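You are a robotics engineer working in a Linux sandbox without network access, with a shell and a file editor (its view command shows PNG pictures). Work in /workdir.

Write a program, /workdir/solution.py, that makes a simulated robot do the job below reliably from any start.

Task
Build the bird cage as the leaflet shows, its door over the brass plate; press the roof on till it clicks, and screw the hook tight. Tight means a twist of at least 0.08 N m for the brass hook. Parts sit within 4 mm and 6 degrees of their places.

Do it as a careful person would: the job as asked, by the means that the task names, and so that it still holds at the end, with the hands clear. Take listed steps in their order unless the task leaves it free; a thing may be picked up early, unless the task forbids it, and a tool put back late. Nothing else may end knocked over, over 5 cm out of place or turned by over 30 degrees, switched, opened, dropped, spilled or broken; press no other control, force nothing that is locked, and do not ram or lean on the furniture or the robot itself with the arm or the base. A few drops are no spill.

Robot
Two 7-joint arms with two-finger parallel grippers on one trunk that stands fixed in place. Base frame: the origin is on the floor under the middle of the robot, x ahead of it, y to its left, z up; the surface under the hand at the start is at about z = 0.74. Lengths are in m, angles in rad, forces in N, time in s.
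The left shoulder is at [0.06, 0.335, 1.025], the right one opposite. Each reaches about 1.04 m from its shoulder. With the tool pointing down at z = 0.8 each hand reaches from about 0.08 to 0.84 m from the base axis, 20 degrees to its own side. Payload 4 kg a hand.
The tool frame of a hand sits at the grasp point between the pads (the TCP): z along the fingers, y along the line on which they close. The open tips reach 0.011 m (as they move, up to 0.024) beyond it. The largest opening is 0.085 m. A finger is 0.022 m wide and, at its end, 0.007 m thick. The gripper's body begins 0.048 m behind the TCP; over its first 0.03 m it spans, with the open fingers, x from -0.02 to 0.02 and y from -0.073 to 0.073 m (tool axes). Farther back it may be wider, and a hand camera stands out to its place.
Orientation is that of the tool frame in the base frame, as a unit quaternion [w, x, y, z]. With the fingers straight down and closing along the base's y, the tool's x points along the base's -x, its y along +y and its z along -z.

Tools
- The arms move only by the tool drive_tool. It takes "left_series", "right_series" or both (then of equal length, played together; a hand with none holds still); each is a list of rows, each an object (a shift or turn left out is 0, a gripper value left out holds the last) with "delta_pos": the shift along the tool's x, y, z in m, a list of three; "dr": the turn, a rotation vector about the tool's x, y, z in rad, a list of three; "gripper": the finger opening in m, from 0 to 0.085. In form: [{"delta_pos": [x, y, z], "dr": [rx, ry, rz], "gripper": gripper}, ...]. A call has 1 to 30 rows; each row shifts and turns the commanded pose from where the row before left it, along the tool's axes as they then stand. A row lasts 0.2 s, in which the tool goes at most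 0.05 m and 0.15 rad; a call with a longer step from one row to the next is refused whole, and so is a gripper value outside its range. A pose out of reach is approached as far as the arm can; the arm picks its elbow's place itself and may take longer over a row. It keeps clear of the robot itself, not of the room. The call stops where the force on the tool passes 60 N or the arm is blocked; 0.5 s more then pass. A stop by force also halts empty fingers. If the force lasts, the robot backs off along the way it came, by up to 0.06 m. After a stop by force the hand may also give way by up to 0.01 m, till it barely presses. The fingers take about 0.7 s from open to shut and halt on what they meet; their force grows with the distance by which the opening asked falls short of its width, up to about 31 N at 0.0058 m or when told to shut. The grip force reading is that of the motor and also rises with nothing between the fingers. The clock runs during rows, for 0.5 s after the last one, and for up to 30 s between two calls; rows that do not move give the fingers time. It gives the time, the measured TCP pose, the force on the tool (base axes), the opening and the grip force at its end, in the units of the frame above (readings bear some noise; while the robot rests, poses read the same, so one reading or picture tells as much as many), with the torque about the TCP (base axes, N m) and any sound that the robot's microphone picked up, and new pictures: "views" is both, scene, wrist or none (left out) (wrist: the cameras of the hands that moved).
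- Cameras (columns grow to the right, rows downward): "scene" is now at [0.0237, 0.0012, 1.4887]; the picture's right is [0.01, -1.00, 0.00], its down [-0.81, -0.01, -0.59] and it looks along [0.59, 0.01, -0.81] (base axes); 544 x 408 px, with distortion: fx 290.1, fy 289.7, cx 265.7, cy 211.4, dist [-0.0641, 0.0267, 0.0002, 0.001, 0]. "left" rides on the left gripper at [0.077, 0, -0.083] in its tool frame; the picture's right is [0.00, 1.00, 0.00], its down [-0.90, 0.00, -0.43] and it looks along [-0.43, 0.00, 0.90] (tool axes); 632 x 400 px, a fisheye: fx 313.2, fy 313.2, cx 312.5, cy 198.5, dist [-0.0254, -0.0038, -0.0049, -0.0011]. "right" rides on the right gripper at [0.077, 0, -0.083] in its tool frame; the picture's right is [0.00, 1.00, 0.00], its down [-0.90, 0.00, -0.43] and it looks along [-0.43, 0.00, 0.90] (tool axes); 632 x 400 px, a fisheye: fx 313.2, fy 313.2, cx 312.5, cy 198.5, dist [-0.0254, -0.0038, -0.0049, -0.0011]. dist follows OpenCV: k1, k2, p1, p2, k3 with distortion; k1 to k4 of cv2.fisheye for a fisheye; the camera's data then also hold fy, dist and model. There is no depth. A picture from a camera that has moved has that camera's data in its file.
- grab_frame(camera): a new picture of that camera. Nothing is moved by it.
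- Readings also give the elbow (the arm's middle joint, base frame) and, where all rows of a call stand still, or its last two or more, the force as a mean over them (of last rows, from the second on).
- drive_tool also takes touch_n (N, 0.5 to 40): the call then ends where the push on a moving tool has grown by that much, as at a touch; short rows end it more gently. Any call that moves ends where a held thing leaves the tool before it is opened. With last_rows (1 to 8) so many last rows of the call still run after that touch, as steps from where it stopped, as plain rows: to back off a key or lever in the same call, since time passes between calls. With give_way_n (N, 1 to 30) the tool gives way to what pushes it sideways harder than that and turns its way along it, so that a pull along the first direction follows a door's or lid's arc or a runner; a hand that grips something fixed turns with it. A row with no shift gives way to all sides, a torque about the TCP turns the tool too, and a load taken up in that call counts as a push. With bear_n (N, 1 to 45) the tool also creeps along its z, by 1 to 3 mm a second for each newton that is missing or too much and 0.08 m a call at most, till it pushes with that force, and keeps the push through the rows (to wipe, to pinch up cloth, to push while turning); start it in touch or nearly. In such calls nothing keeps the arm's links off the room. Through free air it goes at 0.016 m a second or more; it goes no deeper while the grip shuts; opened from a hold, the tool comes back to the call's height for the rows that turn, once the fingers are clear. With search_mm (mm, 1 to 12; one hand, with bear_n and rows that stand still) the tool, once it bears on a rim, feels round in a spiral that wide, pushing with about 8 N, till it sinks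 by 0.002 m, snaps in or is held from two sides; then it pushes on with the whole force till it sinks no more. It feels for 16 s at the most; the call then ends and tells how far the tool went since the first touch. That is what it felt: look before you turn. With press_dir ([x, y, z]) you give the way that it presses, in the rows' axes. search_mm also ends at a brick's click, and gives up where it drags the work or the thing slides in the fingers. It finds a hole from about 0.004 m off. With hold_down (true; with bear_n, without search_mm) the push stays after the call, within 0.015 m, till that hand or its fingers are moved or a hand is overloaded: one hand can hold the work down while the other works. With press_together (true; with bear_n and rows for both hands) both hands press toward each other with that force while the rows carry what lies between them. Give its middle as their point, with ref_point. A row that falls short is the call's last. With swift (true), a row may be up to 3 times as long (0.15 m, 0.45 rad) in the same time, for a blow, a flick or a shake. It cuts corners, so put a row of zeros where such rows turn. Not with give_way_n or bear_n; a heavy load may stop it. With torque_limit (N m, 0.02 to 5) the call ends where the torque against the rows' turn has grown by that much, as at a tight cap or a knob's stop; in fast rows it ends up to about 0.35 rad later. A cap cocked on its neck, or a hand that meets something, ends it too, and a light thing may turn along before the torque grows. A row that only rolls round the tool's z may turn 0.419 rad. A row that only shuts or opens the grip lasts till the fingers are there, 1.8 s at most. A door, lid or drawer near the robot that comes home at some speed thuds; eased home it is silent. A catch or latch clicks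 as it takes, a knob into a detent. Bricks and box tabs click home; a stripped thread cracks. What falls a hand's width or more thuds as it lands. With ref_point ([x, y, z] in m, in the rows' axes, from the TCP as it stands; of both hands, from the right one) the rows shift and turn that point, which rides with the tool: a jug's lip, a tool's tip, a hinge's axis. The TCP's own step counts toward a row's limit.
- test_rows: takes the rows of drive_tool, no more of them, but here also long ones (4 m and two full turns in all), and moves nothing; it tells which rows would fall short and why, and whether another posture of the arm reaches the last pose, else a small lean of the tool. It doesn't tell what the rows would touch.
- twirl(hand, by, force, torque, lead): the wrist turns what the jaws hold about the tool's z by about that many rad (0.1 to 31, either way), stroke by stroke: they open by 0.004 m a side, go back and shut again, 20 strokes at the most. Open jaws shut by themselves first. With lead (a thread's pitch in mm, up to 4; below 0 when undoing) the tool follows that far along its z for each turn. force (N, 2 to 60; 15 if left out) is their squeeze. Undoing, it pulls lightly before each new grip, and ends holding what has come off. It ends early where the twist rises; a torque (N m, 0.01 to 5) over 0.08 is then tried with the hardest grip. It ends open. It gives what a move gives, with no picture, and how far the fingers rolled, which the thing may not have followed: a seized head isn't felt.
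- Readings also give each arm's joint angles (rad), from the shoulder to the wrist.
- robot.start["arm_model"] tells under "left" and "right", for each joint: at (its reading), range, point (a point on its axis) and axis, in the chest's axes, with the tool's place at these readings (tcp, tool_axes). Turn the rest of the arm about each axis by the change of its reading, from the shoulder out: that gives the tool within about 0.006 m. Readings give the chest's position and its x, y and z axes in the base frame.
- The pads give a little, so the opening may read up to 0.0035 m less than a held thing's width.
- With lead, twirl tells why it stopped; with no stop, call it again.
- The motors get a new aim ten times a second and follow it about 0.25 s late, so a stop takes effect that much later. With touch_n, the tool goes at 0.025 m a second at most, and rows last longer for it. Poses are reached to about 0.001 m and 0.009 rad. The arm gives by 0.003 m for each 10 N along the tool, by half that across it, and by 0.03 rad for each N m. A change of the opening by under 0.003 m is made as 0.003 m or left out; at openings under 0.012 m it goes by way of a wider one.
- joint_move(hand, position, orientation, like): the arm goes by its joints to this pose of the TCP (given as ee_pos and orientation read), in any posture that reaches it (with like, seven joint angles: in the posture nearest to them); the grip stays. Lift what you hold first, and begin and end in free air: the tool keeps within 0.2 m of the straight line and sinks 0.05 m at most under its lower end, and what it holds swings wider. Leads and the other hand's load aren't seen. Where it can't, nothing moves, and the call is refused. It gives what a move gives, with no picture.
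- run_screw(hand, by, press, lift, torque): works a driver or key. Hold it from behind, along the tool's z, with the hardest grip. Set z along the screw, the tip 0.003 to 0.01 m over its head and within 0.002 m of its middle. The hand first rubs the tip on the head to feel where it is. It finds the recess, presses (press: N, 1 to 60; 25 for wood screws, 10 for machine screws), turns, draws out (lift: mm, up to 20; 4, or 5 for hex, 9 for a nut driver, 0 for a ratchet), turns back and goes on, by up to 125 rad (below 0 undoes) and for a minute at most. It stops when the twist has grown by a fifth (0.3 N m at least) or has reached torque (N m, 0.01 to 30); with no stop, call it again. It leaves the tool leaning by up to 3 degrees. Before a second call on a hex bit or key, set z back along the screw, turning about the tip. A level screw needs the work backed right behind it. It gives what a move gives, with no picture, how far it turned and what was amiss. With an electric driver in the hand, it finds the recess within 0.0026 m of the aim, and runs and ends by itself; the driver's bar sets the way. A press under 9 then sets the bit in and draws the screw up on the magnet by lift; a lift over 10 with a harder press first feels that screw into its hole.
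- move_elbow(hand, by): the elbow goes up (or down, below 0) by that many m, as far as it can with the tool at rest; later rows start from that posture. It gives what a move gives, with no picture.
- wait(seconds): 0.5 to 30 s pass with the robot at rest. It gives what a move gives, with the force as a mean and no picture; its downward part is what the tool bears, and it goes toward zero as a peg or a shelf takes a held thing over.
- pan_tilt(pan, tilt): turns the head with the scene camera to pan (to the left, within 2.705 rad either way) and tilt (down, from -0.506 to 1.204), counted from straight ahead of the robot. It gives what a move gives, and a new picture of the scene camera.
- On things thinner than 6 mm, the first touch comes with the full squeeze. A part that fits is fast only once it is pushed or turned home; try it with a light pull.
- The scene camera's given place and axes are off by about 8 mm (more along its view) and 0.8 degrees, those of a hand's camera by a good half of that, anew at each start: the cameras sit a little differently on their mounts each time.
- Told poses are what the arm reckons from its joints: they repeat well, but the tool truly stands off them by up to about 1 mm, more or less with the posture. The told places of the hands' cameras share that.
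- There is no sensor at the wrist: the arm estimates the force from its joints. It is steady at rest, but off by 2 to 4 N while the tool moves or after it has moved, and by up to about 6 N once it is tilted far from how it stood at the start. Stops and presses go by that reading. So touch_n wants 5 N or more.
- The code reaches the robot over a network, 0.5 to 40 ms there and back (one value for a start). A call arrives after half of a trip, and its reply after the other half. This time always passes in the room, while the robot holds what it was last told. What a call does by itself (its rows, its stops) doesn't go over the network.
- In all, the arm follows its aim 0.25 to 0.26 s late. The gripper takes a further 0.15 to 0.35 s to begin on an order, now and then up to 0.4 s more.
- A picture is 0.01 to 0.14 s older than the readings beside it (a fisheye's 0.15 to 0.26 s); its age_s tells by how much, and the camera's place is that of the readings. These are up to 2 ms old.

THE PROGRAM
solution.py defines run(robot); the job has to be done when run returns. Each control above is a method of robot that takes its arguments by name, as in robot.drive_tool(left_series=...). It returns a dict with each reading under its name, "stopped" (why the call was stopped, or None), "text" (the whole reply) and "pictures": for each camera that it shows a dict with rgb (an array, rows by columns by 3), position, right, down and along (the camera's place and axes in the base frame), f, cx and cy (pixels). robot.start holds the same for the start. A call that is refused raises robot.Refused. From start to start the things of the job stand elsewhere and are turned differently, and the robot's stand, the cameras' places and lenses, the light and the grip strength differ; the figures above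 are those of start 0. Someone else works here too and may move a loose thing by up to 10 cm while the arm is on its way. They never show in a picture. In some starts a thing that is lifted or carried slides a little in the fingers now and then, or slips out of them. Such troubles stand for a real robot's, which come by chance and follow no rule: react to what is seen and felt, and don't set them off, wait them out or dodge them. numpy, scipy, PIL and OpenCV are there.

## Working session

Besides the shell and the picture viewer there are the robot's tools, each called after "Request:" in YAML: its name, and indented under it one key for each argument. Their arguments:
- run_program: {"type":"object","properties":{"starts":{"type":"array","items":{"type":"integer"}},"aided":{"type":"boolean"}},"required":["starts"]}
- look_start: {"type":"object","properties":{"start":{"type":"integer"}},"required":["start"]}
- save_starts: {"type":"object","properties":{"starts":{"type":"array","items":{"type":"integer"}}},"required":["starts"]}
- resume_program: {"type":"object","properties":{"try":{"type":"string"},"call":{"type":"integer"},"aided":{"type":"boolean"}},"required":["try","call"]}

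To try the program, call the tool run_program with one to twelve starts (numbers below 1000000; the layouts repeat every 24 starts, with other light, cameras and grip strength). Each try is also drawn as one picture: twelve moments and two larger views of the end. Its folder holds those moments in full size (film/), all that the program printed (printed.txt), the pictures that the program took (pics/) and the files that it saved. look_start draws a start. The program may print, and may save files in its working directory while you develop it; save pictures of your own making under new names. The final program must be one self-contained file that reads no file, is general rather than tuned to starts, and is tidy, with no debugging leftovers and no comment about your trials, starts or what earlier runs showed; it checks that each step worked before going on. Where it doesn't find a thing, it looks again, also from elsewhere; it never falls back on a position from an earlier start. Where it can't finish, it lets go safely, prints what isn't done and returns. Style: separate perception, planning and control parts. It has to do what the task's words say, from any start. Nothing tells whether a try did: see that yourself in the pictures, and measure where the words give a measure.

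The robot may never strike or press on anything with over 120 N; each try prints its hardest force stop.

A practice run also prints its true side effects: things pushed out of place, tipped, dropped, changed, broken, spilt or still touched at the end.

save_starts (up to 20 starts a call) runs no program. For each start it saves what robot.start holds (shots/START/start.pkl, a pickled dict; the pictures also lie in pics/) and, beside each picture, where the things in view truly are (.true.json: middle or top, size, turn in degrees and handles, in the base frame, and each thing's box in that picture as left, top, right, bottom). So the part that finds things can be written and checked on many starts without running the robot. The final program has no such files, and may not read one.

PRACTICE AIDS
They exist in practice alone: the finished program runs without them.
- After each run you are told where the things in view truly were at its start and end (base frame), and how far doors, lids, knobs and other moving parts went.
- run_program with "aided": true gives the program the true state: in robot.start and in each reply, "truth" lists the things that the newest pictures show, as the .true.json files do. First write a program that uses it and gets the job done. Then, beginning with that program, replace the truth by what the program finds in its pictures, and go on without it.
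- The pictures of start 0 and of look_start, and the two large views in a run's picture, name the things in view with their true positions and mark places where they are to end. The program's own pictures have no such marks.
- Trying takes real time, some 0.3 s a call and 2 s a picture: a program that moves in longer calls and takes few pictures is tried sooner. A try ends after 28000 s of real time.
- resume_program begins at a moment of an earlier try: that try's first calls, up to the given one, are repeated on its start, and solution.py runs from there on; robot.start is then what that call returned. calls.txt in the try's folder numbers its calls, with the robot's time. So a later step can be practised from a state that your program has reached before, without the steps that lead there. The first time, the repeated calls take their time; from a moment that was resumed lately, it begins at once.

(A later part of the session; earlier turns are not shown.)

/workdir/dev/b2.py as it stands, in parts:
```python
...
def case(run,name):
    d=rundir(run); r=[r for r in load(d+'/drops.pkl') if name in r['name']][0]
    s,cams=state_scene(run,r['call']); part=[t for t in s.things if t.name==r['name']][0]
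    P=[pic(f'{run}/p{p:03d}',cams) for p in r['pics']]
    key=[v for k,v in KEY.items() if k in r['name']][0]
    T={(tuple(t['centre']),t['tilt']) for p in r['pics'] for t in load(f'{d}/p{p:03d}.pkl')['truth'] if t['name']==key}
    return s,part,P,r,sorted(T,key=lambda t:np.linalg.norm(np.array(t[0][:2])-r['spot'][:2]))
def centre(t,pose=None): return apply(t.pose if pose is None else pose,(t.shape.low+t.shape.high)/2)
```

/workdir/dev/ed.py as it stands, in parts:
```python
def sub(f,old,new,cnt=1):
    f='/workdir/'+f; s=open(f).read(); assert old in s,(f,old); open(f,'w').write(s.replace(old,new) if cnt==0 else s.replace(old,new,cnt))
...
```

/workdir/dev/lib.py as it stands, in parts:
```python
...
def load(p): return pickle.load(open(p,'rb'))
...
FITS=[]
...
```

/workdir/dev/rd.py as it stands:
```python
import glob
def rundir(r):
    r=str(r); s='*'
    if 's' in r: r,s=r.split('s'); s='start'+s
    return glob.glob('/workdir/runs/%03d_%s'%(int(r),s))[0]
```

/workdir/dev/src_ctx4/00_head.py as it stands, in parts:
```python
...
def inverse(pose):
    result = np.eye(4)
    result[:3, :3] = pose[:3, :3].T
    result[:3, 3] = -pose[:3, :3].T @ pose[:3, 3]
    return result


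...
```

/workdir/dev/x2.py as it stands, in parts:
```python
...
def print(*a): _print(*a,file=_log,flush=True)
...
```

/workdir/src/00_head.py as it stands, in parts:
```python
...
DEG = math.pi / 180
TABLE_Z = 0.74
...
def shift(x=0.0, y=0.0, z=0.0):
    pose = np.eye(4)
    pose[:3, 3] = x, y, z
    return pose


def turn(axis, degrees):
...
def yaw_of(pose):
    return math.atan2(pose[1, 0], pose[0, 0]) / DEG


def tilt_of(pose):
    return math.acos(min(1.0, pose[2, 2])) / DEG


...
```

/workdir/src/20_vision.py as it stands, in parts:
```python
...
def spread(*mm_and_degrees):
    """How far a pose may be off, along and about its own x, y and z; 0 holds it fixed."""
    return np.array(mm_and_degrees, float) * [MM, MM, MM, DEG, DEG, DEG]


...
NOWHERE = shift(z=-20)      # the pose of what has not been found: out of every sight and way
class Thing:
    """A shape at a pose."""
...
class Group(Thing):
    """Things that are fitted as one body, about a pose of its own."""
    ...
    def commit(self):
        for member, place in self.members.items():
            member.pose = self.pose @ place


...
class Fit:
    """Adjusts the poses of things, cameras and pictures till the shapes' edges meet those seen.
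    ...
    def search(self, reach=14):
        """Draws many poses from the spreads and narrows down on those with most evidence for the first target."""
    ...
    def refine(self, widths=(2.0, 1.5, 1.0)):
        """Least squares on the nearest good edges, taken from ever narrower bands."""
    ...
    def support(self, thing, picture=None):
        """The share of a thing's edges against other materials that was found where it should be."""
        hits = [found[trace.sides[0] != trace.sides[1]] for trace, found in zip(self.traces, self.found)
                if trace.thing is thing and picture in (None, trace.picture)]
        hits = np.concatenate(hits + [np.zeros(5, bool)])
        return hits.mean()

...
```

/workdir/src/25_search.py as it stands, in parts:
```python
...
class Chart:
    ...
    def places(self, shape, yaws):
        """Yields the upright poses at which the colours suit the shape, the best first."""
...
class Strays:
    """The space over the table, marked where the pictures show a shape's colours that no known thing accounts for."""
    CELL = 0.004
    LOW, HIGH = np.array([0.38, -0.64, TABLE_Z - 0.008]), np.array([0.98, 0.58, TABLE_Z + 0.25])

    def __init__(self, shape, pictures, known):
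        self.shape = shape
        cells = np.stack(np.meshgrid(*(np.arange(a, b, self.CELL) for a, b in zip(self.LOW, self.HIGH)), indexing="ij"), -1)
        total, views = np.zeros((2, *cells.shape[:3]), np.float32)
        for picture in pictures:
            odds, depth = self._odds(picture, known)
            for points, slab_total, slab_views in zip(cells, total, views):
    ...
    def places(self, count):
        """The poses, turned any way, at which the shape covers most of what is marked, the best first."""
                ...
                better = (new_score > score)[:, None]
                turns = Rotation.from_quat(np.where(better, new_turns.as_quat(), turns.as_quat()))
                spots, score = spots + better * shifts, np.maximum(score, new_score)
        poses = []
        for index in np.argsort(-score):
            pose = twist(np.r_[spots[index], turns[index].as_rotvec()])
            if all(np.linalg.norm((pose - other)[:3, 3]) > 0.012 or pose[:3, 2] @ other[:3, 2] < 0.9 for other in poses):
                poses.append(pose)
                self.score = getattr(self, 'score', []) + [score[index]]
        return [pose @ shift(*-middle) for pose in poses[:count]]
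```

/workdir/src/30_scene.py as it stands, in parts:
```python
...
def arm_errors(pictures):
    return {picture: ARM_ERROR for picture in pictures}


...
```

```bash
cd /workdir; cat src/80_job.py; cat dev/debug.py; cat dev/e14.py; cat dev/b2.py
```

```text
# ======================================================================================
# Control: the job
# ======================================================================================

FLAT_SLIP = spread(3, 0.8, 3, 0.8, 2.5, 0.8)
ROUND_SLIP = spread(3, 0.8, 3, 1.2, 3, 1.2)
IN_GROOVES = spread(0.7, 0.4, 0.3, 0.15, 0.1, 0.15)


def leaflet(scene):
    """The steps in the leaflet's order."""
    frame = scene.frame

    def grille_step(part, facing):
        view = View(-12, 28, 0.26, -50) if facing % 180 else View(-75, 35, 0.26, 50)
        return Step(part, GRILLE_GRIPS, lambda: grille_seat(frame.pose, facing), POST_TOP - SILL, {}, FLAT_SLIP, view)

    def cup_step(part, side):
        return Step(part, CUP_GRIPS, lambda: scene.back.pose @ shift(*(RING * (side, 1, 1) + (0, 1, -9.5)) * MM),
                    0.010, {scene.back: IN_GROOVES}, ROUND_SLIP, View(-45, 50, 0.24), 0.006)

    return [
        Step(scene.pan, PAN_GRIPS, lambda: frame.pose @ shift(z=RECESS), SILL - RECESS, {},
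             spread(3, 1, 3, 2, 2, 0.5), View(-45, 55, 0.32)),
        grille_step(scene.sides[0], 90), grille_step(scene.sides[1], -90), grille_step(scene.back, 180),
        cup_step(scene.cups[0], 1), cup_step(scene.cups[1], -1),
        Step(scene.perch, PERCH_GRIPS, lambda: frame.pose @ turn("z", 90) @ shift(z=SILL + 0.076), 0.014,
             {side: IN_GROOVES for side in scene.sides}, spread(3, 0.8, 2, 0.2, 2.5, 0.5), View(-15, 40, 0.26)),
        grille_step(scene.front, 0),
        Step(scene.door, DOOR_GRIPS, lambda: scene.front.pose @ shift(0, -0.0063, 0.016), 0.053,
             {scene.front: IN_GROOVES}, ROUND_SLIP, View(-60, 35, 0.2), -0.012),
        Step(scene.roof, ROOF_GRIPS, lambda: frame.pose @ shift(z=POST_TOP), PIN_TOP - POST_TOP, {},
             spread(3, 1, 3, 1.5, 2.5, 2), View(-45, 35, 0.3)),
        Step(scene.hook, HOOK_GRIPS, lambda: scene.roof.pose @ shift(z=HUB_TOP + THREAD), STUD_TOP - HUB_TOP - THREAD,
             {scene.roof: spread(0.7, 0.7, 0.5, 0.2, 0.2, 0.3)}, spread(3, 0.8, 2, 1.5, 2.5, 4), View(-40, 15, 0.19)),
    ]


class Job:
    """Works through the leaflet, looking round and trying again when a step goes wrong."""
    TRIES = 4

    def __init__(self, robot):
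        self.crew = Crew(robot)
        self.scene = self.crew.scene
        self.steps = leaflet(self.scene)    # those still to do
        self.rack_home = None

    def run(self):
        crew, scene = self.crew, self.scene
        crew.clear_hands()
        self.persist(crew.survey)
        while self.steps:
            step = self.steps[0]
            self.persist(lambda: self.install(step), step.part)
            self.steps.pop(0)
            print(f"The {step.part.name} is in place.")
            if step.part is scene.back:
                self.persist(self.return_rack, scene.rack)
        crew.park()

    def persist(self, action, subject=None):
        for tries_left in reversed(range(self.TRIES)):
            try:
                return action()
            except Trouble as trouble:
                print(f"Trouble: {trouble}.")
                fastened = subject in (self.scene.roof, self.scene.hook) and self.scene.frame in self.scene.company(subject)
                if fastened or not tries_left:
                    raise
            if subject:
                self.crew.look_around([subject, self.scene.frame])

    def install(self, step):
        scene = self.scene
        if step.part is not scene.front and step.part in scene.holders[scene.rack]:
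            self.fetch_rack(step)
        kind = {CUP: PegHandling, ROOF: RoofHandling, HOOK: HookHandling}.get(step.part.shape, Handling)
        kind(self.crew, step).run()

    def fetch_rack(self, step):
        """Moves the rack if this grille is out of easy reach; if it can, so that the next ones are in reach too."""
        scene, side = self.scene, self.crew.arm_for(self.scene.rack).side
        plan = plan_transfer(side, step.part, step.seat(), step.grips, scene.things)
        if plan is None or plan.cost > 18:
            seats = [(later.part, later.seat()) for later in self.steps
                     if later.part in scene.holders[scene.rack] and later.part is not scene.front]
            others = scene.scenery(scene.company(scene.rack) + [scene.table])
            for count in range(len(seats), 0, -1):
                if self.drag_rack(reach_price(side, scene.rack, dict(seats[:count]), others)):
                    break

    def return_rack(self):
        if self.rack_home is None:
            return
        for _ in range(3):
            distance, degrees = gap(self.scene.rack.pose, self.rack_home)
            if (distance < 0.02 and degrees < 12) or not self.drag_rack(home_price(self.rack_home)):
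                break
        distance, degrees = gap(self.scene.rack.pose, self.rack_home)
        if distance > 0.045 or degrees > 27:
            print("Not done: the grille rack is not back where it stood.")

    def drag_rack(self, price):
        """Draws the rack by its front grille to the place that price likes best. Returns whether there is one."""
        crew, scene = self.crew, self.scene
        rack, front, arm = scene.rack, scene.front, crew.arm_for(scene.rack)
        riders = scene.company(rack)
        stops = plan_drag(arm.side, rack, front, scene.scenery(riders + [scene.table]), price)
        if stops is None:
            return False
        grip, joints = plan_handle_grip(arm.side, stops, inverse(rack.pose) @ levelled(front.pose))
        crew.grasp(arm, front, GRILLE_GRIPS, grip, joints)
        if self.rack_home is None:
            self.rack_home = rack.pose
        group = Group(riders, rack.pose)
        hold = inverse(rack.pose) @ arm.aim
        arm.follow([pose @ hold for pose in path_through([rack.pose] + stops[1:], 0.008, 2.5)])
        group.pose = at_height(levelled(arm.pose @ inverse(hold)), TABLE_Z)
        group.commit()
        crew.let_go(arm, GRILLE_GRIPS.width + 0.008)
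        crew.rise(arm)
        crew.locate(arm, rack, ROUGH)
        return True

    def give_up(self):
        """Sets down what is still held, takes the hands away and tells what is left."""
        print("Not done: " + (", ".join(step.part.name for step in self.steps) or "parking the hands") + ".")
        for arm in self.crew.arms.values():
            with contextlib.suppress(Trouble):
                if arm.load:
                    arm.sink(TABLE_Z, 0.005, 6)
                    self.crew.let_go(arm, min(arm.opening + 0.01, Arm.WIDE))
            with contextlib.suppress(Trouble):
                self.crew.park(arm)


def run(robot):
    job = Job(robot)
    try:
        job.run()
    except Trouble:
        job.give_up()
    else:
        print("The cage is built, the roof has clicked and the hook is tight.")


# ---------------------------------------------------------------- development only
import pickle, time, sys, traceback
np.set_printoptions(suppress=True, precision=2, linewidth=200)
_log = open('log.txt', 'w')
def log(*a): print(*a, file=_log, flush=True)
def mmdeg(T): return untwist(T) / spread(1, 1, 1, 1, 1, 1)
def xyzyaw(T): return 'None' if T is None else '(%.4f %.4f %.4f y%.2f t%.2f)' % (*T[:3, 3], yaw_of(T), tilt_of(T))
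_KN = {'time', 'chest position', 'chest axes', 'head pan, tilt', 'truth'}
DEV = {'calls': 0, 'pics': 0, 'truth': {}, 'tag': '', 'things': None}
_call = Rig.call
def _dev_call(self, control, **a):
    DEV['calls'] += 1
    try: r = _call(self, control, **a)
    except Trouble as e: log('   REFUSED', e, {k: np.round(v, 3) for k, v in a.items() if k in ('position', 'orientation', 'like')}); raise
    extra = [l for l in r['text'].split('\n') if l.split(':')[0] not in _KN and not l.startswith(('left_', 'right_', 'picture')) and 'joints allow' not in l]
    if control == 'grab_frame':
        cam = a['camera']; d = dict(r['pictures'][cam]); d['cam'] = cam; d['truth'] = r.get('truth'); d['tag'] = DEV['tag']
        d['state'] = {k: v for k, v in self.readings.items() if k not in ('pictures', 'arm_model', 'truth')}
        if DEV['things']: d['things'] = {t.name: t.pose for t in DEV['things']}
        name = 'p%03d' % DEV['pics']; DEV['pics'] += 1; DEV['last'] = d
        pickle.dump(d, open(name + '.pkl', 'wb')); log('  #%d' % DEV['calls'], name, cam, DEV['tag'])
    elif control != 'wait':
        for h in ('left', 'right'):
            if a.get('hand') == h or h + '_series' in a:
                opts = {k: v for k, v in a.items() if k not in ('hand', 'position', 'orientation', 'like') and 'series' not in k}
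                log('  #%d' % DEV['calls'], h[0], control[:5], len(a.get(h + '_series', [])), opts or '', r[h + '_ee_pos'], 'F', r[h + '_contact_force'], r[h + '_torque'], 'w', r[h + '_gripper_width'],
                    'q', np.array(r[h + '_joint angles']), 'ey %.2f' % r[h + '_elbow'][1], 't', r['time'])
    if extra and control != 'grab_frame': log('      >>', ' | '.join(extra)[:400])
    return r
Rig.call = _dev_call
def snap(arm, tag):
    DEV['tag'] = tag; p = arm.look(); DEV['tag'] = ''; return p
def _wrap(cls, name, before=None, after=None):
    f = getattr(cls, name)
    def g(self, *a, **k):
        if before: before(self, *a, **k)
        t = time.process_time(); r = f(self, *a, **k)
        if after: after(self, r, time.process_time() - t, *a, **k)
        return r
    setattr(cls, name, g)
def _fit_done(fit, r, t, *a, **k):
    if DEV.get('quiet'): return
    out = []
    for item, six in zip(fit.free, (fit.state * fit.scale).reshape(-1, 6)):
        if not isinstance(item, Picture): out.append('%s %s' % (item.name, np.round(six / spread(1, 1, 1, 1, 1, 1), 1)))
    sup = ' '.join('%s:' % th.name + '/'.join('%.2f' % fit.support(th, p) for p in fit.pictures) for th in fit.targets)
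    log('     FIT', sup, '|', ' '.join(out), 'n', sum(len(t.points) for t in fit.traces))
    ims = []
    for P in fit.pictures:
        im = P.data['rgb']; im = np.clip(im * min(2.0, 110 / np.median(im)), 0, 255).astype(np.uint8); im = cv2.resize(im, None, fx=2, fy=2, interpolation=cv2.INTER_CUBIC)
        for tr, f in zip(fit.traces, fit.found):
            if tr.picture is P:
                for p, ok in zip((P.project(apply(tr.thing.pose, tr.points))[0] + .5) * 2 - .5, f): cv2.circle(im, (int(p[0] * 16), int(p[1] * 16)), 16, (0, 255, 0) if ok else (255, 0, 0), -1, cv2.LINE_AA, 4)
        ims.append(im[::-1, ::-1] if P.data['down'][2] > 0 else im)
    DEV['fits'] = DEV.get('fits', 0) + 1
    if len({i.shape for i in ims}) == 1: cv2.imwrite('f%03d_p%03d.jpg' % (DEV['fits'], DEV['pics'] - 1), np.vstack(ims)[:, :, ::-1])
_wrap(Fit, 'refine', after=_fit_done)
for _n in ('run', 'lift', 'carry_over', 'insert', 'put_back', 'check'):
    _wrap(Handling, _n, before=lambda self, *a, _n=_n, **k: (log('==', _n, self.part.name, '%s cost %.1f' % (self.arm.side, self.plan.cost) if _n == 'run' else ''), DEV.update(tag=_n + ' ' + self.part.name)))
_wrap(Job, 'install', before=lambda self, step: dump(self))
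_wrap(Job, 'drag_rack', before=lambda self, *a: (log('== drag', xyzyaw(self.scene.rack.pose)), DEV.update(tag='drag')), after=lambda self, r, t, *a: log('     DRAGGED', r, xyzyaw(self.scene.rack.pose)))
_wrap(Crew, 'look_around', before=lambda self, *a: (log('== look_around'), DEV.update(tag='around')))
_wrap(Scene, 'find', before=lambda *a: DEV.update(quiet=True), after=lambda self, r, t, thing, pics: (DEV.update(quiet=False), log('     FIND', thing.name, len(r), xyzyaw(thing.pose), '%.1fs' % t)))
_wrap(Arm, 'bring', before=lambda self, place, step, *a, **k: log('     BRING', np.round(mmdeg(inverse(place) @ self.load.pose), 2)) if step < 0.01 else 0)
_wrap(Handling, 'sight', after=lambda self, r, t, *a, **k: log('     HOLD', np.round(mmdeg(self.arm.hold @ self.plan.grip), 1), '%.1fs' % t))
_wrap(Handling, 'lower', after=lambda self, r, t, *a, **k: log('     LOWERED', r, np.round(mmdeg(inverse(self.goal()) @ self.part.pose), 2)))
_wrap(Handling, 'check', after=lambda self, r, t, thing, place: log('     CHECK', thing.name, np.round(mmdeg(inverse(place()) @ thing.pose), 2), xyzyaw(thing.pose)))
_wrap(Job, '__init__', after=lambda self, r, t, robot: DEV.update(things=self.scene.things))
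def _trouble(self, *a): Exception.__init__(self, *a); log('TROUBLE', *a, '#%d' % DEV['calls'])
Trouble.__init__ = _trouble
def dump(job):
    s = job.scene
    st = {'poses': {t.name: t.pose for t in s.things}, 'holders': {h.name: [p.name for p in ps] for h, ps in s.holders.items()}, 'cams': {k: a.camera.pose for k, a in job.crew.arms.items()},
          'grey': {k: a.camera.grey for k, a in job.crew.arms.items()}, 'back': {k: a.way_back for k, a in job.crew.arms.items()}, 'rack_home': job.rack_home, 'left': len(job.steps)}
    pickle.dump(st, open('state_%03d.pkl' % DEV['calls'], 'wb'))
def restore(job, st):
    s = job.scene; by = {t.name: t for t in s.things}; A = lambda p: None if p is None else np.array(p)
    for n, p in st['poses'].items(): by[n].pose = A(p)
    s.holders = {by[h]: [by[p] for p in ps] for h, ps in st['holders'].items()}
    for k, p in st['cams'].items(): job.crew.arms[k].camera.pose = A(p); job.crew.arms[k].way_back = A(st['back'][k]); job.crew.arms[k].camera.grey = np.array(st['grey'][k], np.float32)
    job.rack_home = A(st['rack_home']); job.steps = job.steps[len(job.steps) - st['left']:]
def run(robot):
    job = Job(robot); crew, s = job.crew, job.scene; crew.clear_hands(); crew.survey()
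    seed = int(abs(s.rack.pose[0, 3]) * 1e4) + int(abs(s.rack.pose[1, 3]) * 1e4); rng = np.random.default_rng(seed)
    lay = {0: 0}
    by = {st.part: st for st in job.steps}; F = s.frame.pose
    back, front = grille_seat(F, 180), grille_seat(F, 0)
    for c, side in zip(s.cups, (1, -1)): by[c] = by[c]._replace(seat=lambda side=side: back @ shift(*(RING * (side, 1, 1) + (0, 1, -9.5)) * MM))
    by[s.door] = by[s.door]._replace(seat=lambda: front @ shift(0, -0.0063, 0.016))
    by[s.hook] = by[s.hook]._replace(seat=lambda: F @ shift(z=POST_TOP + HUB_TOP + THREAD))
    records = []
    def drop(part):
        try:
            if part in s.holders[s.rack] and part is not s.front: job.fetch_rack(by[part])
            H = Handling(crew, by[part]); arm = H.arm
            crew.grasp(arm, part, H.step.grips, H.plan.start_turn @ H.plan.grip, H.plan.joints)
        except Trouble: return
        origin = part.pose; part.pose = part.pose @ H.plan.start_turn; arm.carry(part)
        low, free, high = way_out(arm.side, part.pose, H.plan.grip, H.height); way = line_path(low, free, 0.01) + line_path(free, high, 0.025)
        k = int(rng.integers(6, min(len(way), 11))); rows = []
        for pose in way[:k + 2]:
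            step = untwist(inverse(arm.aim) @ pose); arm.aim = pose; rows.append({'delta_pos': step[:3].tolist(), 'dr': step[3:].tolist()})
        rows[k - 1]['gripper'] = H.step.grips.width + 0.004
        arm.load = None; log('== DROP', part.name, k); arm.play(rows); arm.command('wait', seconds=1.5)
        spot = np.r_[(arm.pose @ arm.hold)[:2, 3], TABLE_Z + 0.04]; holder = s.company(part)[0]; s.put_in(part, part); part.pose = origin
        DEV['tag'] = 'fallen ' + part.name; first = DEV['pics']; dump(job); call = DEV['calls']
        crew.look_about(spot); DEV['tag'] = ''
        records.append(dict(name=part.name, spot=spot, origin=origin, pics=list(range(first, DEV['pics'])), call=call, holder=holder.name)); pickle.dump(records, open('drops.pkl', 'wb'))
        part.pose = NOWHERE
    grilles = [*s.sides, s.back, s.front]; which = WHICH[np.argmin([np.linalg.norm(s.rack.pose[:2, 3] - r) for r in RACKS])]
    drop(s.pan)
    for g in grilles[:which]:
        try: job.install(by[g])
        except Trouble: break
        job.steps = [st for st in job.steps if st.part is not g]
    for part in (grilles[which], *s.cups, s.perch, s.door, s.hook, s.roof): drop(part)
"""benchmark: fallen parts"""
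exec(open('/workdir/dev/lib.py').read())
import time,re
KEY={'floor pan':'floor pan','side grille':'side grille','back grille':'back grille','front grille':'front grille','seed cup':'seed cup','perch':'wooden perch','sliding door':'sliding door','hook':'brass hook','roof':'cage roof'}
def case(run,name):
    d=rundir(run); r=[r for r in load(d+'/drops.pkl') if name in r['name']][0]
    s,cams=state_scene(run,r['call']); part=[t for t in s.things if t.name==r['name']][0]
    P=[pic(f'{run}/p{p:03d}',cams) for p in r['pics']]
    key=[v for k,v in KEY.items() if k in r['name']][0]
    T={(tuple(t['centre']),t['tilt']) for p in r['pics'] for t in load(f'{d}/p{p:03d}.pkl')['truth'] if t['name']==key}
    return s,part,P,r,sorted(T,key=lambda t:np.linalg.norm(np.array(t[0][:2])-r['spot'][:2]))
def centre(t,pose=None): return apply(t.pose if pose is None else pose,(t.shape.low+t.shape.high)/2)
```

```bash
cd /workdir; cat dev/lib.py | cut -c1-260; cat dev/ed.py; cat dev/res.py; cat dev/mkres.py; ls runs | tail -20; python3 - <<'E'
import json,glob
for s in range(0,12,3):
    t=json.load(open(glob.glob(f'shots/{s}/pics/*scene.true.json')[0])); t=t if isinstance(t,list) else t.get('things',t)
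    print(s,[ (x['name'],x.get('centre'),x.get('size')) for x in t if 'leaf' in x['name'] or not any(k in x['name'] for k in ('grille','cup','perch','door','hook','roof','pan','frame'))])
E
```

```text
import glob,pickle,sys,os
for _f in sorted(glob.glob('/workdir/src/*.py')): exec(compile(open(_f).read(),_f,'exec'))
np.set_printoptions(suppress=True,precision=2,linewidth=170)
def load(p): return pickle.load(open(p,'rb'))
def path(p):
    if p.endswith('.pkl'): return p
    r,n=p.split('/'); r,st=(r.split('s')+['*'])[:2]; return glob.glob(f'/workdir/runs/{int(r):03d}_start{st}/{n}.pkl')[0]
def pic(p,cams):
    d=load(path(p)); h=d['cam']; P=Picture(d,cams[h],d['state'].get(h+'_gripper_width')); P.name=p; return P
def save(p,im): cv2.imwrite(p,np.ascontiguousarray(im[:,:,::-1]))
def sheet(ims,n=3,p='/workdir/pics/v.png'):
    H=max(i.shape[0] for i in ims);W=max(i.shape[1] for i in ims)
    ims=[np.pad(i,((0,H-i.shape[0]+2),(0,W-i.shape[1]+2),(0,0))) for i in ims]
    while len(ims)%n: ims.append(ims[0]*0)
    save(p,np.vstack([np.hstack(ims[i:i+n]) for i in range(0,len(ims),n)]))
def overlay(fit,P,s=2,crop=None,size=None,only=None):
    tr=[(t,f) for t,f in zip(fit.traces,fit.found) if t.picture is P]
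    im=P.data['rgb']; g=min(2.0,110/np.median(im)); im=np.clip(im*g,0,255).astype(np.uint8)
    x0=y0=0
    if crop:
        px=np.vstack([t.pixels for t,f in tr if only is None or t.thing in only] or [np.array([[0,0],[631,399]])]); lo=np.maximum(px.min(0)-12,0).astype(int); hi=(px.max(0)+12).astype(int)
        x0,y0=lo; im=im[y0:hi[1],x0:hi[0]]; s=min(size/max(im.shape[:2]),6)
    im=cv2.resize(im,None,fx=s,fy=s,interpolation=cv2.INTER_CUBIC)
    for t,f in tr:
        px=(P.project(apply(t.thing.pose,t.points))[0]-(x0,y0)+0.5)*s-0.5
        for p,ok in zip(px,f): cv2.circle(im,(int(p[0]*16),int(p[1]*16)),16,(0,255,0) if ok else (255,0,0),-1,cv2.LINE_AA,4)
    return im[::-1,::-1].copy() if P.pads is not None else im
def mmdeg(T): return untwist(T)/spread(1,1,1,1,1,1)
def grid(P,T,w,h,px=500,step=10,o2=(0,0),plane='xy',off=0,label='',gain=None):
    """rectified view of a plane of pose T (mm)"""
    res=w/px; U,V=np.meshgrid(o2[0]-w/2+np.arange(px)*res,o2[1]+h/2-np.arange(int(h/res))*res)
    L=np.full(U.shape+(3,),float(off)); L[...,'xyz'.index(plane[0])]=U; L[...,'xyz'.index(plane[1])]=V
    im=P.sample(P.project(apply(T,L*MM))[0]); im=np.clip(im*(gain or min(2.5,120/np.median(im))),0,255).astype(np.uint8); H=im.shape[0]
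    us=np.arange(np.ceil((o2[0]-w/2)/step),(o2[0]+w/2)/step)*step; vs=np.arange(np.ceil((o2[1]-h/2)/step),(o2[1]+h/2)/step)*step
    k=max(1,int(np.ceil(30*res/step)))
    for u in us:
        X=int(round((u-o2[0]+w/2)/res))
        if round(u/step)%k==0: cv2.putText(im,'%d'%u,(X-10,H-4),0,0.36,(255,255,0),1)
        for v in vs: cv2.drawMarker(im,(X,int(round((h/2-(v-o2[1]))/res))),(0,255,255),cv2.MARKER_CROSS,4,1)
    for v in vs: cv2.putText(im,'%d'%v,(1,int(round((h/2-(v-o2[1]))/res))+4),0,0.36,(255,255,0),1)
    cv2.putText(im,label,(40,14),0,0.5,(255,255,255),1)
    return im

from scipy.spatial import cKDTree
def dimfit(pics,items,scenery,free,fingers=False,rounds=4,widths=(2.0,1.5,1.0),sig=2.0,fixed=(),show=True):
    """items: list of (things, builder, dims dict). Fits dims with poses."""
    targets=[t for th,_,_ in items for t in th]
    fit=Fit(pics,targets,scenery,free,fingers)
    keys=[(i,k) for i,(_,_,d) in enumerate(items) for k in d if k not in fixed]
    d0={ik:items[ik[0]][2][ik[1]] for ik in keys}
    for r in range(rounds):
        for th,b,d in items:
            s=b(**d)
            for t in th: t.shape=s
        band=widths if r<rounds-2 else (1.0,0.8,0.7)
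        fit._trace(math.ceil(3*band[0]))
        pert={ik:items[ik[0]][1](**{**items[ik[0]][2],ik[1]:items[ik[0]][2][ik[1]]+1e-5}) for ik in keys}
        JD=[]
        for tr in fit.traces:
            J=np.zeros((len(tr.points),len(keys)))
            if tr.thing in targets:
                eye=apply(inverse(tr.thing.pose),tr.picture.view[:3,3]); E=tr.thing.shape.edges(eye)[0]
                idx=cKDTree(E).query(tr.points)[1]; g=tr.linearise()[2]@tr.thing.pose[:3,:3]
                for j,ik in enumerate(keys):
                    if tr.thing in items[ik[0]][0]:
                        E2=pert[ik].edges(eye)[0]
                        if len(E2)!=len(E): continue
                        J[:,j]=(((E2-E)[idx]/1e-5)*g).sum(1)
            JD.append(J)
        JD=np.vstack(JD)*sig
        ev=np.vstack([t.evidence for t in fit.traces]); pl=np.vstack([t.places for t in fit.traces])
        x0=np.array([(items[i][2][k]-d0[i,k])/sig for i,k in keys]); x=x0.copy(); n=len(fit.state)
        for w in np.repeat(band,2):
            off,rows=fit._linearise(); off=off+JD@(x-x0); A=np.c_[rows,JD]
            ms=pl-off[:,None]; W=ev*np.exp(-0.5*(ms/w)**2); best=np.arange(len(A)),W.argmax(1); m,wt=ms[best],W[best]
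            H=A.T@(A*wt[:,None])+np.eye(A.shape[1]); st=np.r_[fit.state,x]; st=st+np.linalg.solve(H,A.T@(wt*m)-st)
            fit._set(st[:n]); x=st[n:]
        for (i,k),v in zip(keys,x): items[i][2][k]=d0[i,k]+v*sig
    sd=np.sqrt(np.diag(np.linalg.inv(H)))[n:]*sig
    for th,b,d in items:
        s=b(**d)
        for t in th: t.shape=s
    if show: print(' '.join(f'{k}={items[i][2][k]:.1f}({s:.1f})' for (i,k),s in zip(keys,sd)),' rms',np.sqrt((wt*m*m).sum()/wt.sum()).round(2))
    return fit.refine((1.0,0.8))
def wireframe(P,things,scenery,centre,size,px=440,gain=None,draw=True,label=''):
    """a zoomed virtual pinhole view at centre (size m wide) with the model's visible edges"""
    eye=P.view[:3,3]; z=unit(np.array(centre)-eye); x=unit(np.cross(z,UP if abs(z[2])<.97 else [1,0,0])); y=np.cross(z,x); D=np.linalg.norm(centre-eye)
    U,V=np.meshgrid(*[(np.arange(px)-px/2)*size/px]*2)
    im=P.sample(P.project(np.array(centre)+U[...,None]*x+V[...,None]*y)[0]); im=np.clip(im*(gain or min(3,115/np.median(im))),0,255).astype(np.uint8)
    for t in things if draw else []:
        s=Shape(t.shape.solids,size/MM/70); pts=apply(t.pose,s.edges(apply(inverse(t.pose),eye))[0]); r=pts-eye
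        uv=np.c_[r@x,r@y]/(r@z)[:,None]*D*px/size+px/2; k=((uv>0)&(uv<px)).all(1); r,uv=r[k],uv[k]
        if not len(r): continue
        dep=first_hits(list({*scenery,t}),eye,unit(r))[0]
        for p in uv[dep>np.linalg.norm(r,axis=1)-0.0004]: cv2.circle(im,(int(p[0]*16),int(p[1]*16)),10,(0,255,255),-1,cv2.LINE_AA,4)
    cv2.putText(im,label or P.name,(4,14),0,0.45,(255,255,0),1)
    return im
def show(names,n=3,s=1.0,gain=None):
    ims=[]
    for nm in names:
        d=load(path(nm)); im=d['rgb']; g=gain or min(2.0,110/np.median(im)); im=np.clip(im*g,0,255).astype(np.uint8)
        if d['down'][2]>0: im=im[::-1,::-1]
        im=cv2.resize(im,None,fx=s,fy=s,interpolation=cv2.INTER_CUBIC); cv2.putText(im,nm+' '+d.get('tag',''),(4,14),0,0.5,(255,255,0),1); ims.append(im)
    sheet(ims,n)
def cams0():
    cams={h:Camera(h) for h in('left','right')}
    cams['left'].pose=twist(spread(2.8,2.2,-1.8,-.48,-.54,0)); cams['right'].pose=twist(spread(-.5,-6,-2.8,-.36,.1,.32)); return cams
def toolpose(nm,h):
    s=load(path(nm))['state']; T=shift(*s[h+'_ee_pos']); T[:3,:3]=Rotation.from_quat(np.roll(s[h+'_orientation'],-1)).as_matrix(); return T
def scene_at(nm,cams=None):
    """Scene with the poses believed when the picture was taken"""
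    s=Scene(); d=load(path(nm))
    for t in s.things: t.pose=d['things'][t.name]
    return s
exec(open('/workdir/dev/truth.py').read())
def by_key(s): return dict(frame=s.frame, pan=s.pan, rack=s.rack, front=s.front, side1=s.sides[0], side2=s.sides[1], back=s.back, cup1=s.cups[0], cup2=s.cups[1], perch=s.perch, pholder=s.perch_holder, door=s.door, dholder=s.door_holder, roof=s.roof, hook=s.hoo
def shot_scene(n):
    W=truth_things(shot_truth(n)); s=Scene()
    for k,t in by_key(s).items(): t.pose=W[k].pose
    return s
def shot_pic(n,h):
    st=load(f'/workdir/shots/{n}/start.pkl'); cam=Camera(h); P=Picture(st['pictures'][h],cam,st.get(h+'_gripper_width')); P.name=f's{n}{h[0]}'
    if h!='scene': Fit([P],[],[],{cam:MOUNT_ERROR},True).search(40).search(24).search(10).refine()
    return P
def material_samples(P,s,out):
    pts=np.vstack([apply(t.pose,t.shape.cloud) for t in s.things]+[np.c_[np.random.rand(3000,2)*(.6,1.1)+(.44,-.57),np.full(3000,.74)]]); eye=P.view[:3,3]
    pts=pts+np.random.randn(*pts.shape)*.004; px,ins=P.project(pts); pts,px=pts[ins],px[ins]; r=unit(pts-eye)
    sc=s.scenery()+([Thing('h',P.pads,P.tool)] if P.pads else [])
    d,m,_=first_hits(sc,eye,r); ok=np.ones(len(r),bool); a=unit(np.cross(r,[.3,.2,1])); b=np.cross(r,a)
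    for v in(a,-a,b,-b): ok&=first_hits(sc,eye,unit(r+v*1.8/313))[1]==m
    T=P.tones(P.sample(px[None])[0])
    for k,i in MATERIAL.items():
        if (ok&(m==i)).sum()>8: out.setdefault(k,[]).append((P.name,T[ok&(m==i)]))
def cams0():
    cams={h:Camera(h) for h in('left','right')}
    for h,p in load('/workdir/dev/cams0.pkl').items(): cams[h].pose=p
    return cams
from rd import rundir
def state_scene(run,call=None):
    """Scene and cameras from the last state dump at or before call"""
    fs=sorted(glob.glob(rundir(run)+'/state_*.pkl'),key=lambda f:int(f.split('_')[-1][:-4])); fs=[f for f in fs if call is None or int(f.split('_')[-1][:-4])<=call]
    st=load(fs[-1]); s=Scene(); by={t.name:t for t in s.things}
    def orth(p):
        if p is None: return None
        p=np.array(p); u,_,v=np.linalg.svd(p[:3,:3]); p[:3,:3]=u@v; return p
    for n,p in st['poses'].items(): by[n].pose=orth(p)
    s.holders={by[h]:[by[p] for p in ps] for h,ps in st['holders'].items()}
    cams={h:Camera(h) for h in('left','right')}
    for k,p in st['cams'].items(): cams[k].pose=p
    for k,n in (('left',0),('right',2)):
        if 'grey' in st: cams[k].grey=st['grey'][k]
        else: cams[k].grey=pic(f'{run}/p{n:03d}',cams)._table_grey()
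    return s,cams
def xyzyaw(T): return 'None' if T is None else '(%.4f %.4f %.4f y%.2f t%.2f)' % (*T[:3, 3], yaw_of(T), tilt_of(T))
FITS=[]
_ref=Fit.refine
def _r(self,*a,**k):
    r=_ref(self,*a,**k); FITS.append(self); self.poses={t:t.pose for t in self.targets}
    if VERBOSE: print('  FIT',' '.join('%s %s:'%(t.name,xyzyaw(t.pose))+'/'.join('%.2f'%self.support(t,p) for p in self.pictures) for t in self.targets),'n',sum(len(t.points) for t in self.traces))
    return r
Fit.refine=_r; VERBOSE=False
def fitpics(fit,**k):
    for t,p in fit.poses.items(): t.pose=p
    return [overlay(fit,P,**k) for P in fit.pictures]
def sub(f,old,new,cnt=1):
    f='/workdir/'+f; s=open(f).read(); assert old in s,(f,old); open(f,'w').write(s.replace(old,new) if cnt==0 else s.replace(old,new,cnt))
def cut(f,a,b,new):
    f='/workdir/'+f; s=open(f).read(); i=s.index(a); j=s.index(b,i) if b else len(s); open(f,'w').write(s[:i]+new+s[j:])
M,V,S,R,P,A,J=['src/%s.py'%n for n in('10_models','20_vision','30_scene','40_reach','50_plans','60_arm','70_job')]
C,H,J,Q='src/70_crew.py','src/75_handling.py','src/80_job.py','src/25_search.py'
_run0 = Job.run
def _resumed(self):
    restore(self, ST); self.crew.clear_hands = lambda: None; self.crew.survey = lambda: None; _run0(self)
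Job.run = _resumed
"""mkres.py run call -> dev/_st.py with ST = state"""
import sys,glob,pickle,numpy as np
from rd import rundir
st=pickle.load(open(rundir(sys.argv[1])+'/state_%03d.pkl'%int(sys.argv[2]),'rb'))
def c(x):
    if isinstance(x,dict): return {k:c(v) for k,v in x.items()}
    if isinstance(x,np.ndarray): return x.tolist()
    return x
open('/workdir/dev/_st.py','w').write('ST = '+repr(c(st))+'\n')
030_start8
030_start9
031_start0
032_start0
033_start10
033_start11
033_start2
033_start3
033_start4
033_start6
033_start7
033_start9
034_start0
034_start1
034_start2
034_start3
034_start5
034_start6
034_start7
034_start8
0 []
3 []
6 []
9 []
```

```bash
cd /workdir; python3 - <<'E'
exec(open('dev/ed.py').read())
sub(Q,"np.array([0.98, 0.58, TABLE_Z + 0.25])","np.array([0.90, 0.58, TABLE_Z + 0.25])")
sub(Q,"                self.score = getattr(self, 'score', []) + [score[index]]\n","")
E
cat > dev/b3.py <<'E'
exec(open('/workdir/dev/b2.py').read())
FLIPS=[np.eye(4),turn('x',180),turn('y',180),turn('z',180)]
def find_fallen(s,part,pictures,verbose=False):
    scenery=s.scenery([part]); mid=shift(*(part.shape.low+part.shape.high)/2)
    t0=time.time(); cands=Strays(part.shape,pictures,scenery).places(8); t1=time.time()
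    res=[]
    for i,pose in enumerate(cands):
        for j,flip in enumerate(FLIPS):
            pivot=pose@mid@flip; th=Thing(part.name,part.shape,pivot@inverse(mid)); g=Group([th],pivot)
            near=sorted(pictures,key=lambda p:np.linalg.norm((p.view-pivot)[:3,3]))[:4]
            ang=min(12,0.005/np.linalg.norm(mid[:3,3]-part.shape.low)/DEG*1.0+1)
            fit=Fit(near,[g],scenery,{g:spread(4,4,4,ang,ang,ang),**arm_errors(near)}).search().refine(); g.commit()
            res.append((fit.support(g),i,j,th.pose,g,pivot))
    t2=time.time()
    res.sort(key=lambda r:-r[0]); out=[]
    for sup,i,j,pose,g,pv in res[:5]:
        fit=Fit(pictures,[g],scenery,{g:spread(2,2,2,3,3,3),**arm_errors(pictures)}).search(10).refine(); g.commit()
        out.append((fit.support(g),sup,i,j,list(g.members)[0].pose))
    out.sort(key=lambda r:-r[0])
    return out,(t1-t0,t2-t1,time.time()-t2)
if __name__=='__main__':
  for run in sys.argv[1].split(','):
    for r in load(rundir(run)+'/drops.pkl'):
        if len(sys.argv)>2 and not re.search(sys.argv[2],r['name']): continue
        s,part,P,r,T=case(run,r['name']); part.pose=NOWHERE
        out,tm=find_fallen(s,part,P); FITS.clear()
        print(run,r['name'],len(P),'truth',T[:2],'t %.0f %.0f %.0f'%tm)
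        for sup,s1,i,j,pose in out[:3]: print('     %.2f %.2f c%d f%d'%(sup,s1,i,j),centre(part,pose).round(3).tolist(),'tilt %.0f yaw %.0f'%(tilt_of(pose),yaw_of(pose)),flush=True)
E
cd dev; (OMP_NUM_THREADS=1 timeout 560 python3 b3.py 34s0 > /tmp/a.txt 2>&1 & OMP_NUM_THREADS=1 timeout 560 python3 b3.py 34s2 > /tmp/b.txt 2>&1; wait); cat /tmp/a.txt /tmp/b.txt
```

```text
34s0 floor pan 8 truth [((0.556, 0.195, 0.751), 0)] t 8 6 2
     0.91 0.88 c1 f3 [0.556, 0.195, 0.75] tilt 180 yaw -179
     0.91 0.88 c2 f3 [0.556, 0.195, 0.751] tilt 180 yaw 1
     0.91 0.89 c2 f0 [0.556, 0.195, 0.751] tilt 179 yaw -179
34s0 first side grille 8 truth [((0.73, 0.204, 0.816), 35), ((0.777, 0.218, 0.832), 2)] t 8 15 4
     0.73 0.81 c1 f0 [0.729, 0.203, 0.815] tilt 35 yaw -92
     0.73 0.71 c0 f1 [0.729, 0.203, 0.815] tilt 35 yaw -92
     0.71 0.78 c0 f2 [0.718, 0.203, 0.823] tilt 35 yaw 88
34s0 first seed cup 8 truth [] t 7 4 1
     0.51 0.51 c6 f3 [0.912, -0.066, 0.786] tilt 162 yaw -12
     0.48 0.53 c6 f0 [0.912, -0.066, 0.786] tilt 162 yaw 168
     0.40 0.34 c7 f3 [0.903, -0.062, 0.791] tilt 118 yaw -21
34s0 second seed cup 8 truth [] t 7 3 1
     0.08 0.03 c1 f3 [0.505, 0.165, 0.757] tilt 43 yaw -22
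     0.06 0.08 c2 f2 [0.507, 0.161, 0.762] tilt 89 yaw -36
     0.06 0.05 c2 f1 [0.508, 0.161, 0.762] tilt 85 yaw 158
34s0 perch 7 truth [] t 6 3 1
     0.85 0.84 c6 f2 [0.511, 0.379, 0.77] tilt 4 yaw -86
     0.85 0.84 c6 f1 [0.511, 0.379, 0.77] tilt 4 yaw 94
     0.84 0.84 c2 f0 [0.511, 0.379, 0.77] tilt 78 yaw -86
34s0 sliding door 8 truth [] t 7 5 2
     0.77 0.77 c0 f3 [0.57, -0.456, 0.743] tilt 73 yaw 170
     0.75 0.77 c3 f1 [0.57, -0.456, 0.743] tilt 73 yaw 170
     0.69 0.71 c3 f3 [0.571, -0.456, 0.742] tilt 107 yaw -10
34s0 hook 7 truth [] t 6 3 1
     0.67 0.68 c0 f0 [0.57, -0.339, 0.748] tilt 101 yaw 116
     0.64 0.63 c0 f3 [0.57, -0.339, 0.748] tilt 101 yaw -65
     0.27 0.30 c5 f2 [0.565, -0.452, 0.75] tilt 91 yaw -173
34s0 roof 8 truth [] t 6 32 11
     0.88 0.87 c3 f0 [0.731, -0.296, 0.771] tilt 0 yaw -78
     0.88 0.87 c3 f3 [0.731, -0.296, 0.771] tilt 0 yaw 102
     0.88 0.87 c0 f0 [0.731, -0.296, 0.771] tilt 0 yaw 12
34s2 floor pan 8 truth [((0.534, 0.192, 0.751), 0)] t 8 5 2
     0.90 0.82 c4 f3 [0.535, 0.192, 0.751] tilt 180 yaw 175
     0.90 0.84 c0 f2 [0.535, 0.192, 0.751] tilt 180 yaw 175
     0.89 0.83 c3 f1 [0.535, 0.192, 0.751] tilt 180 yaw -95
34s2 back grille 8 truth [((0.69, 0.247, 0.813), 90)] t 7 18 5
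     0.76 0.72 c4 f2 [0.69, 0.247, 0.772] tilt 90 yaw 64
     0.76 0.72 c5 f0 [0.69, 0.247, 0.772] tilt 90 yaw 64
     0.75 0.72 c1 f2 [0.69, 0.247, 0.771] tilt 90 yaw 64
34s2 first seed cup 8 truth [((0.464, -0.151, 0.755), 0), ((0.542, -0.197, 0.755), 0)] t 7 3 1
     0.00 0.00 c0 f0 [0.459, 0.174, 0.758] tilt 52 yaw -70
     0.00 0.00 c0 f1 [0.459, 0.175, 0.758] tilt 128 yaw -70
     0.00 0.00 c0 f2 [0.459, 0.175, 0.758] tilt 128 yaw 110
34s2 second seed cup 8 truth [((0.464, -0.151, 0.755), 0), ((0.622, -0.146, 0.765), 74)] t 8 3 1
     0.01 0.00 c0 f2 [0.455, 0.171, 0.759] tilt 114 yaw 114
     0.01 0.00 c0 f1 [0.455, 0.171, 0.759] tilt 114 yaw -66
     0.00 0.00 c0 f0 [0.456, 0.172, 0.759] tilt 67 yaw -66
34s2 perch 7 truth [((0.559, 0.388, 0.764), 84)] t 6 3 1
     0.83 0.81 c4 f3 [0.56, 0.388, 0.763] tilt 31 yaw -43
     0.83 0.82 c7 f3 [0.559, 0.388, 0.763] tilt 152 yaw 137
     0.82 0.81 c1 f3 [0.559, 0.388, 0.763] tilt 68 yaw 137
34s2 sliding door 7 truth [((0.503, -0.384, 0.794), 2)] t 6 5 1
     0.78 0.76 c0 f0 [0.503, -0.384, 0.793] tilt 3 yaw -84
     0.75 0.75 c4 f2 [0.503, -0.384, 0.792] tilt 3 yaw -84
     0.64 0.59 c0 f2 [0.503, -0.384, 0.792] tilt 177 yaw 96
34s2 roof 8 truth [((0.666, -0.27, 0.771), 0)] t 6 30 11
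     0.89 0.82 c0 f0 [0.666, -0.27, 0.771] tilt 0 yaw 12
     0.88 0.82 c1 f3 [0.666, -0.27, 0.771] tilt 0 yaw 12
     0.88 0.82 c0 f3 [0.666, -0.27, 0.771] tilt 0 yaw -168
```

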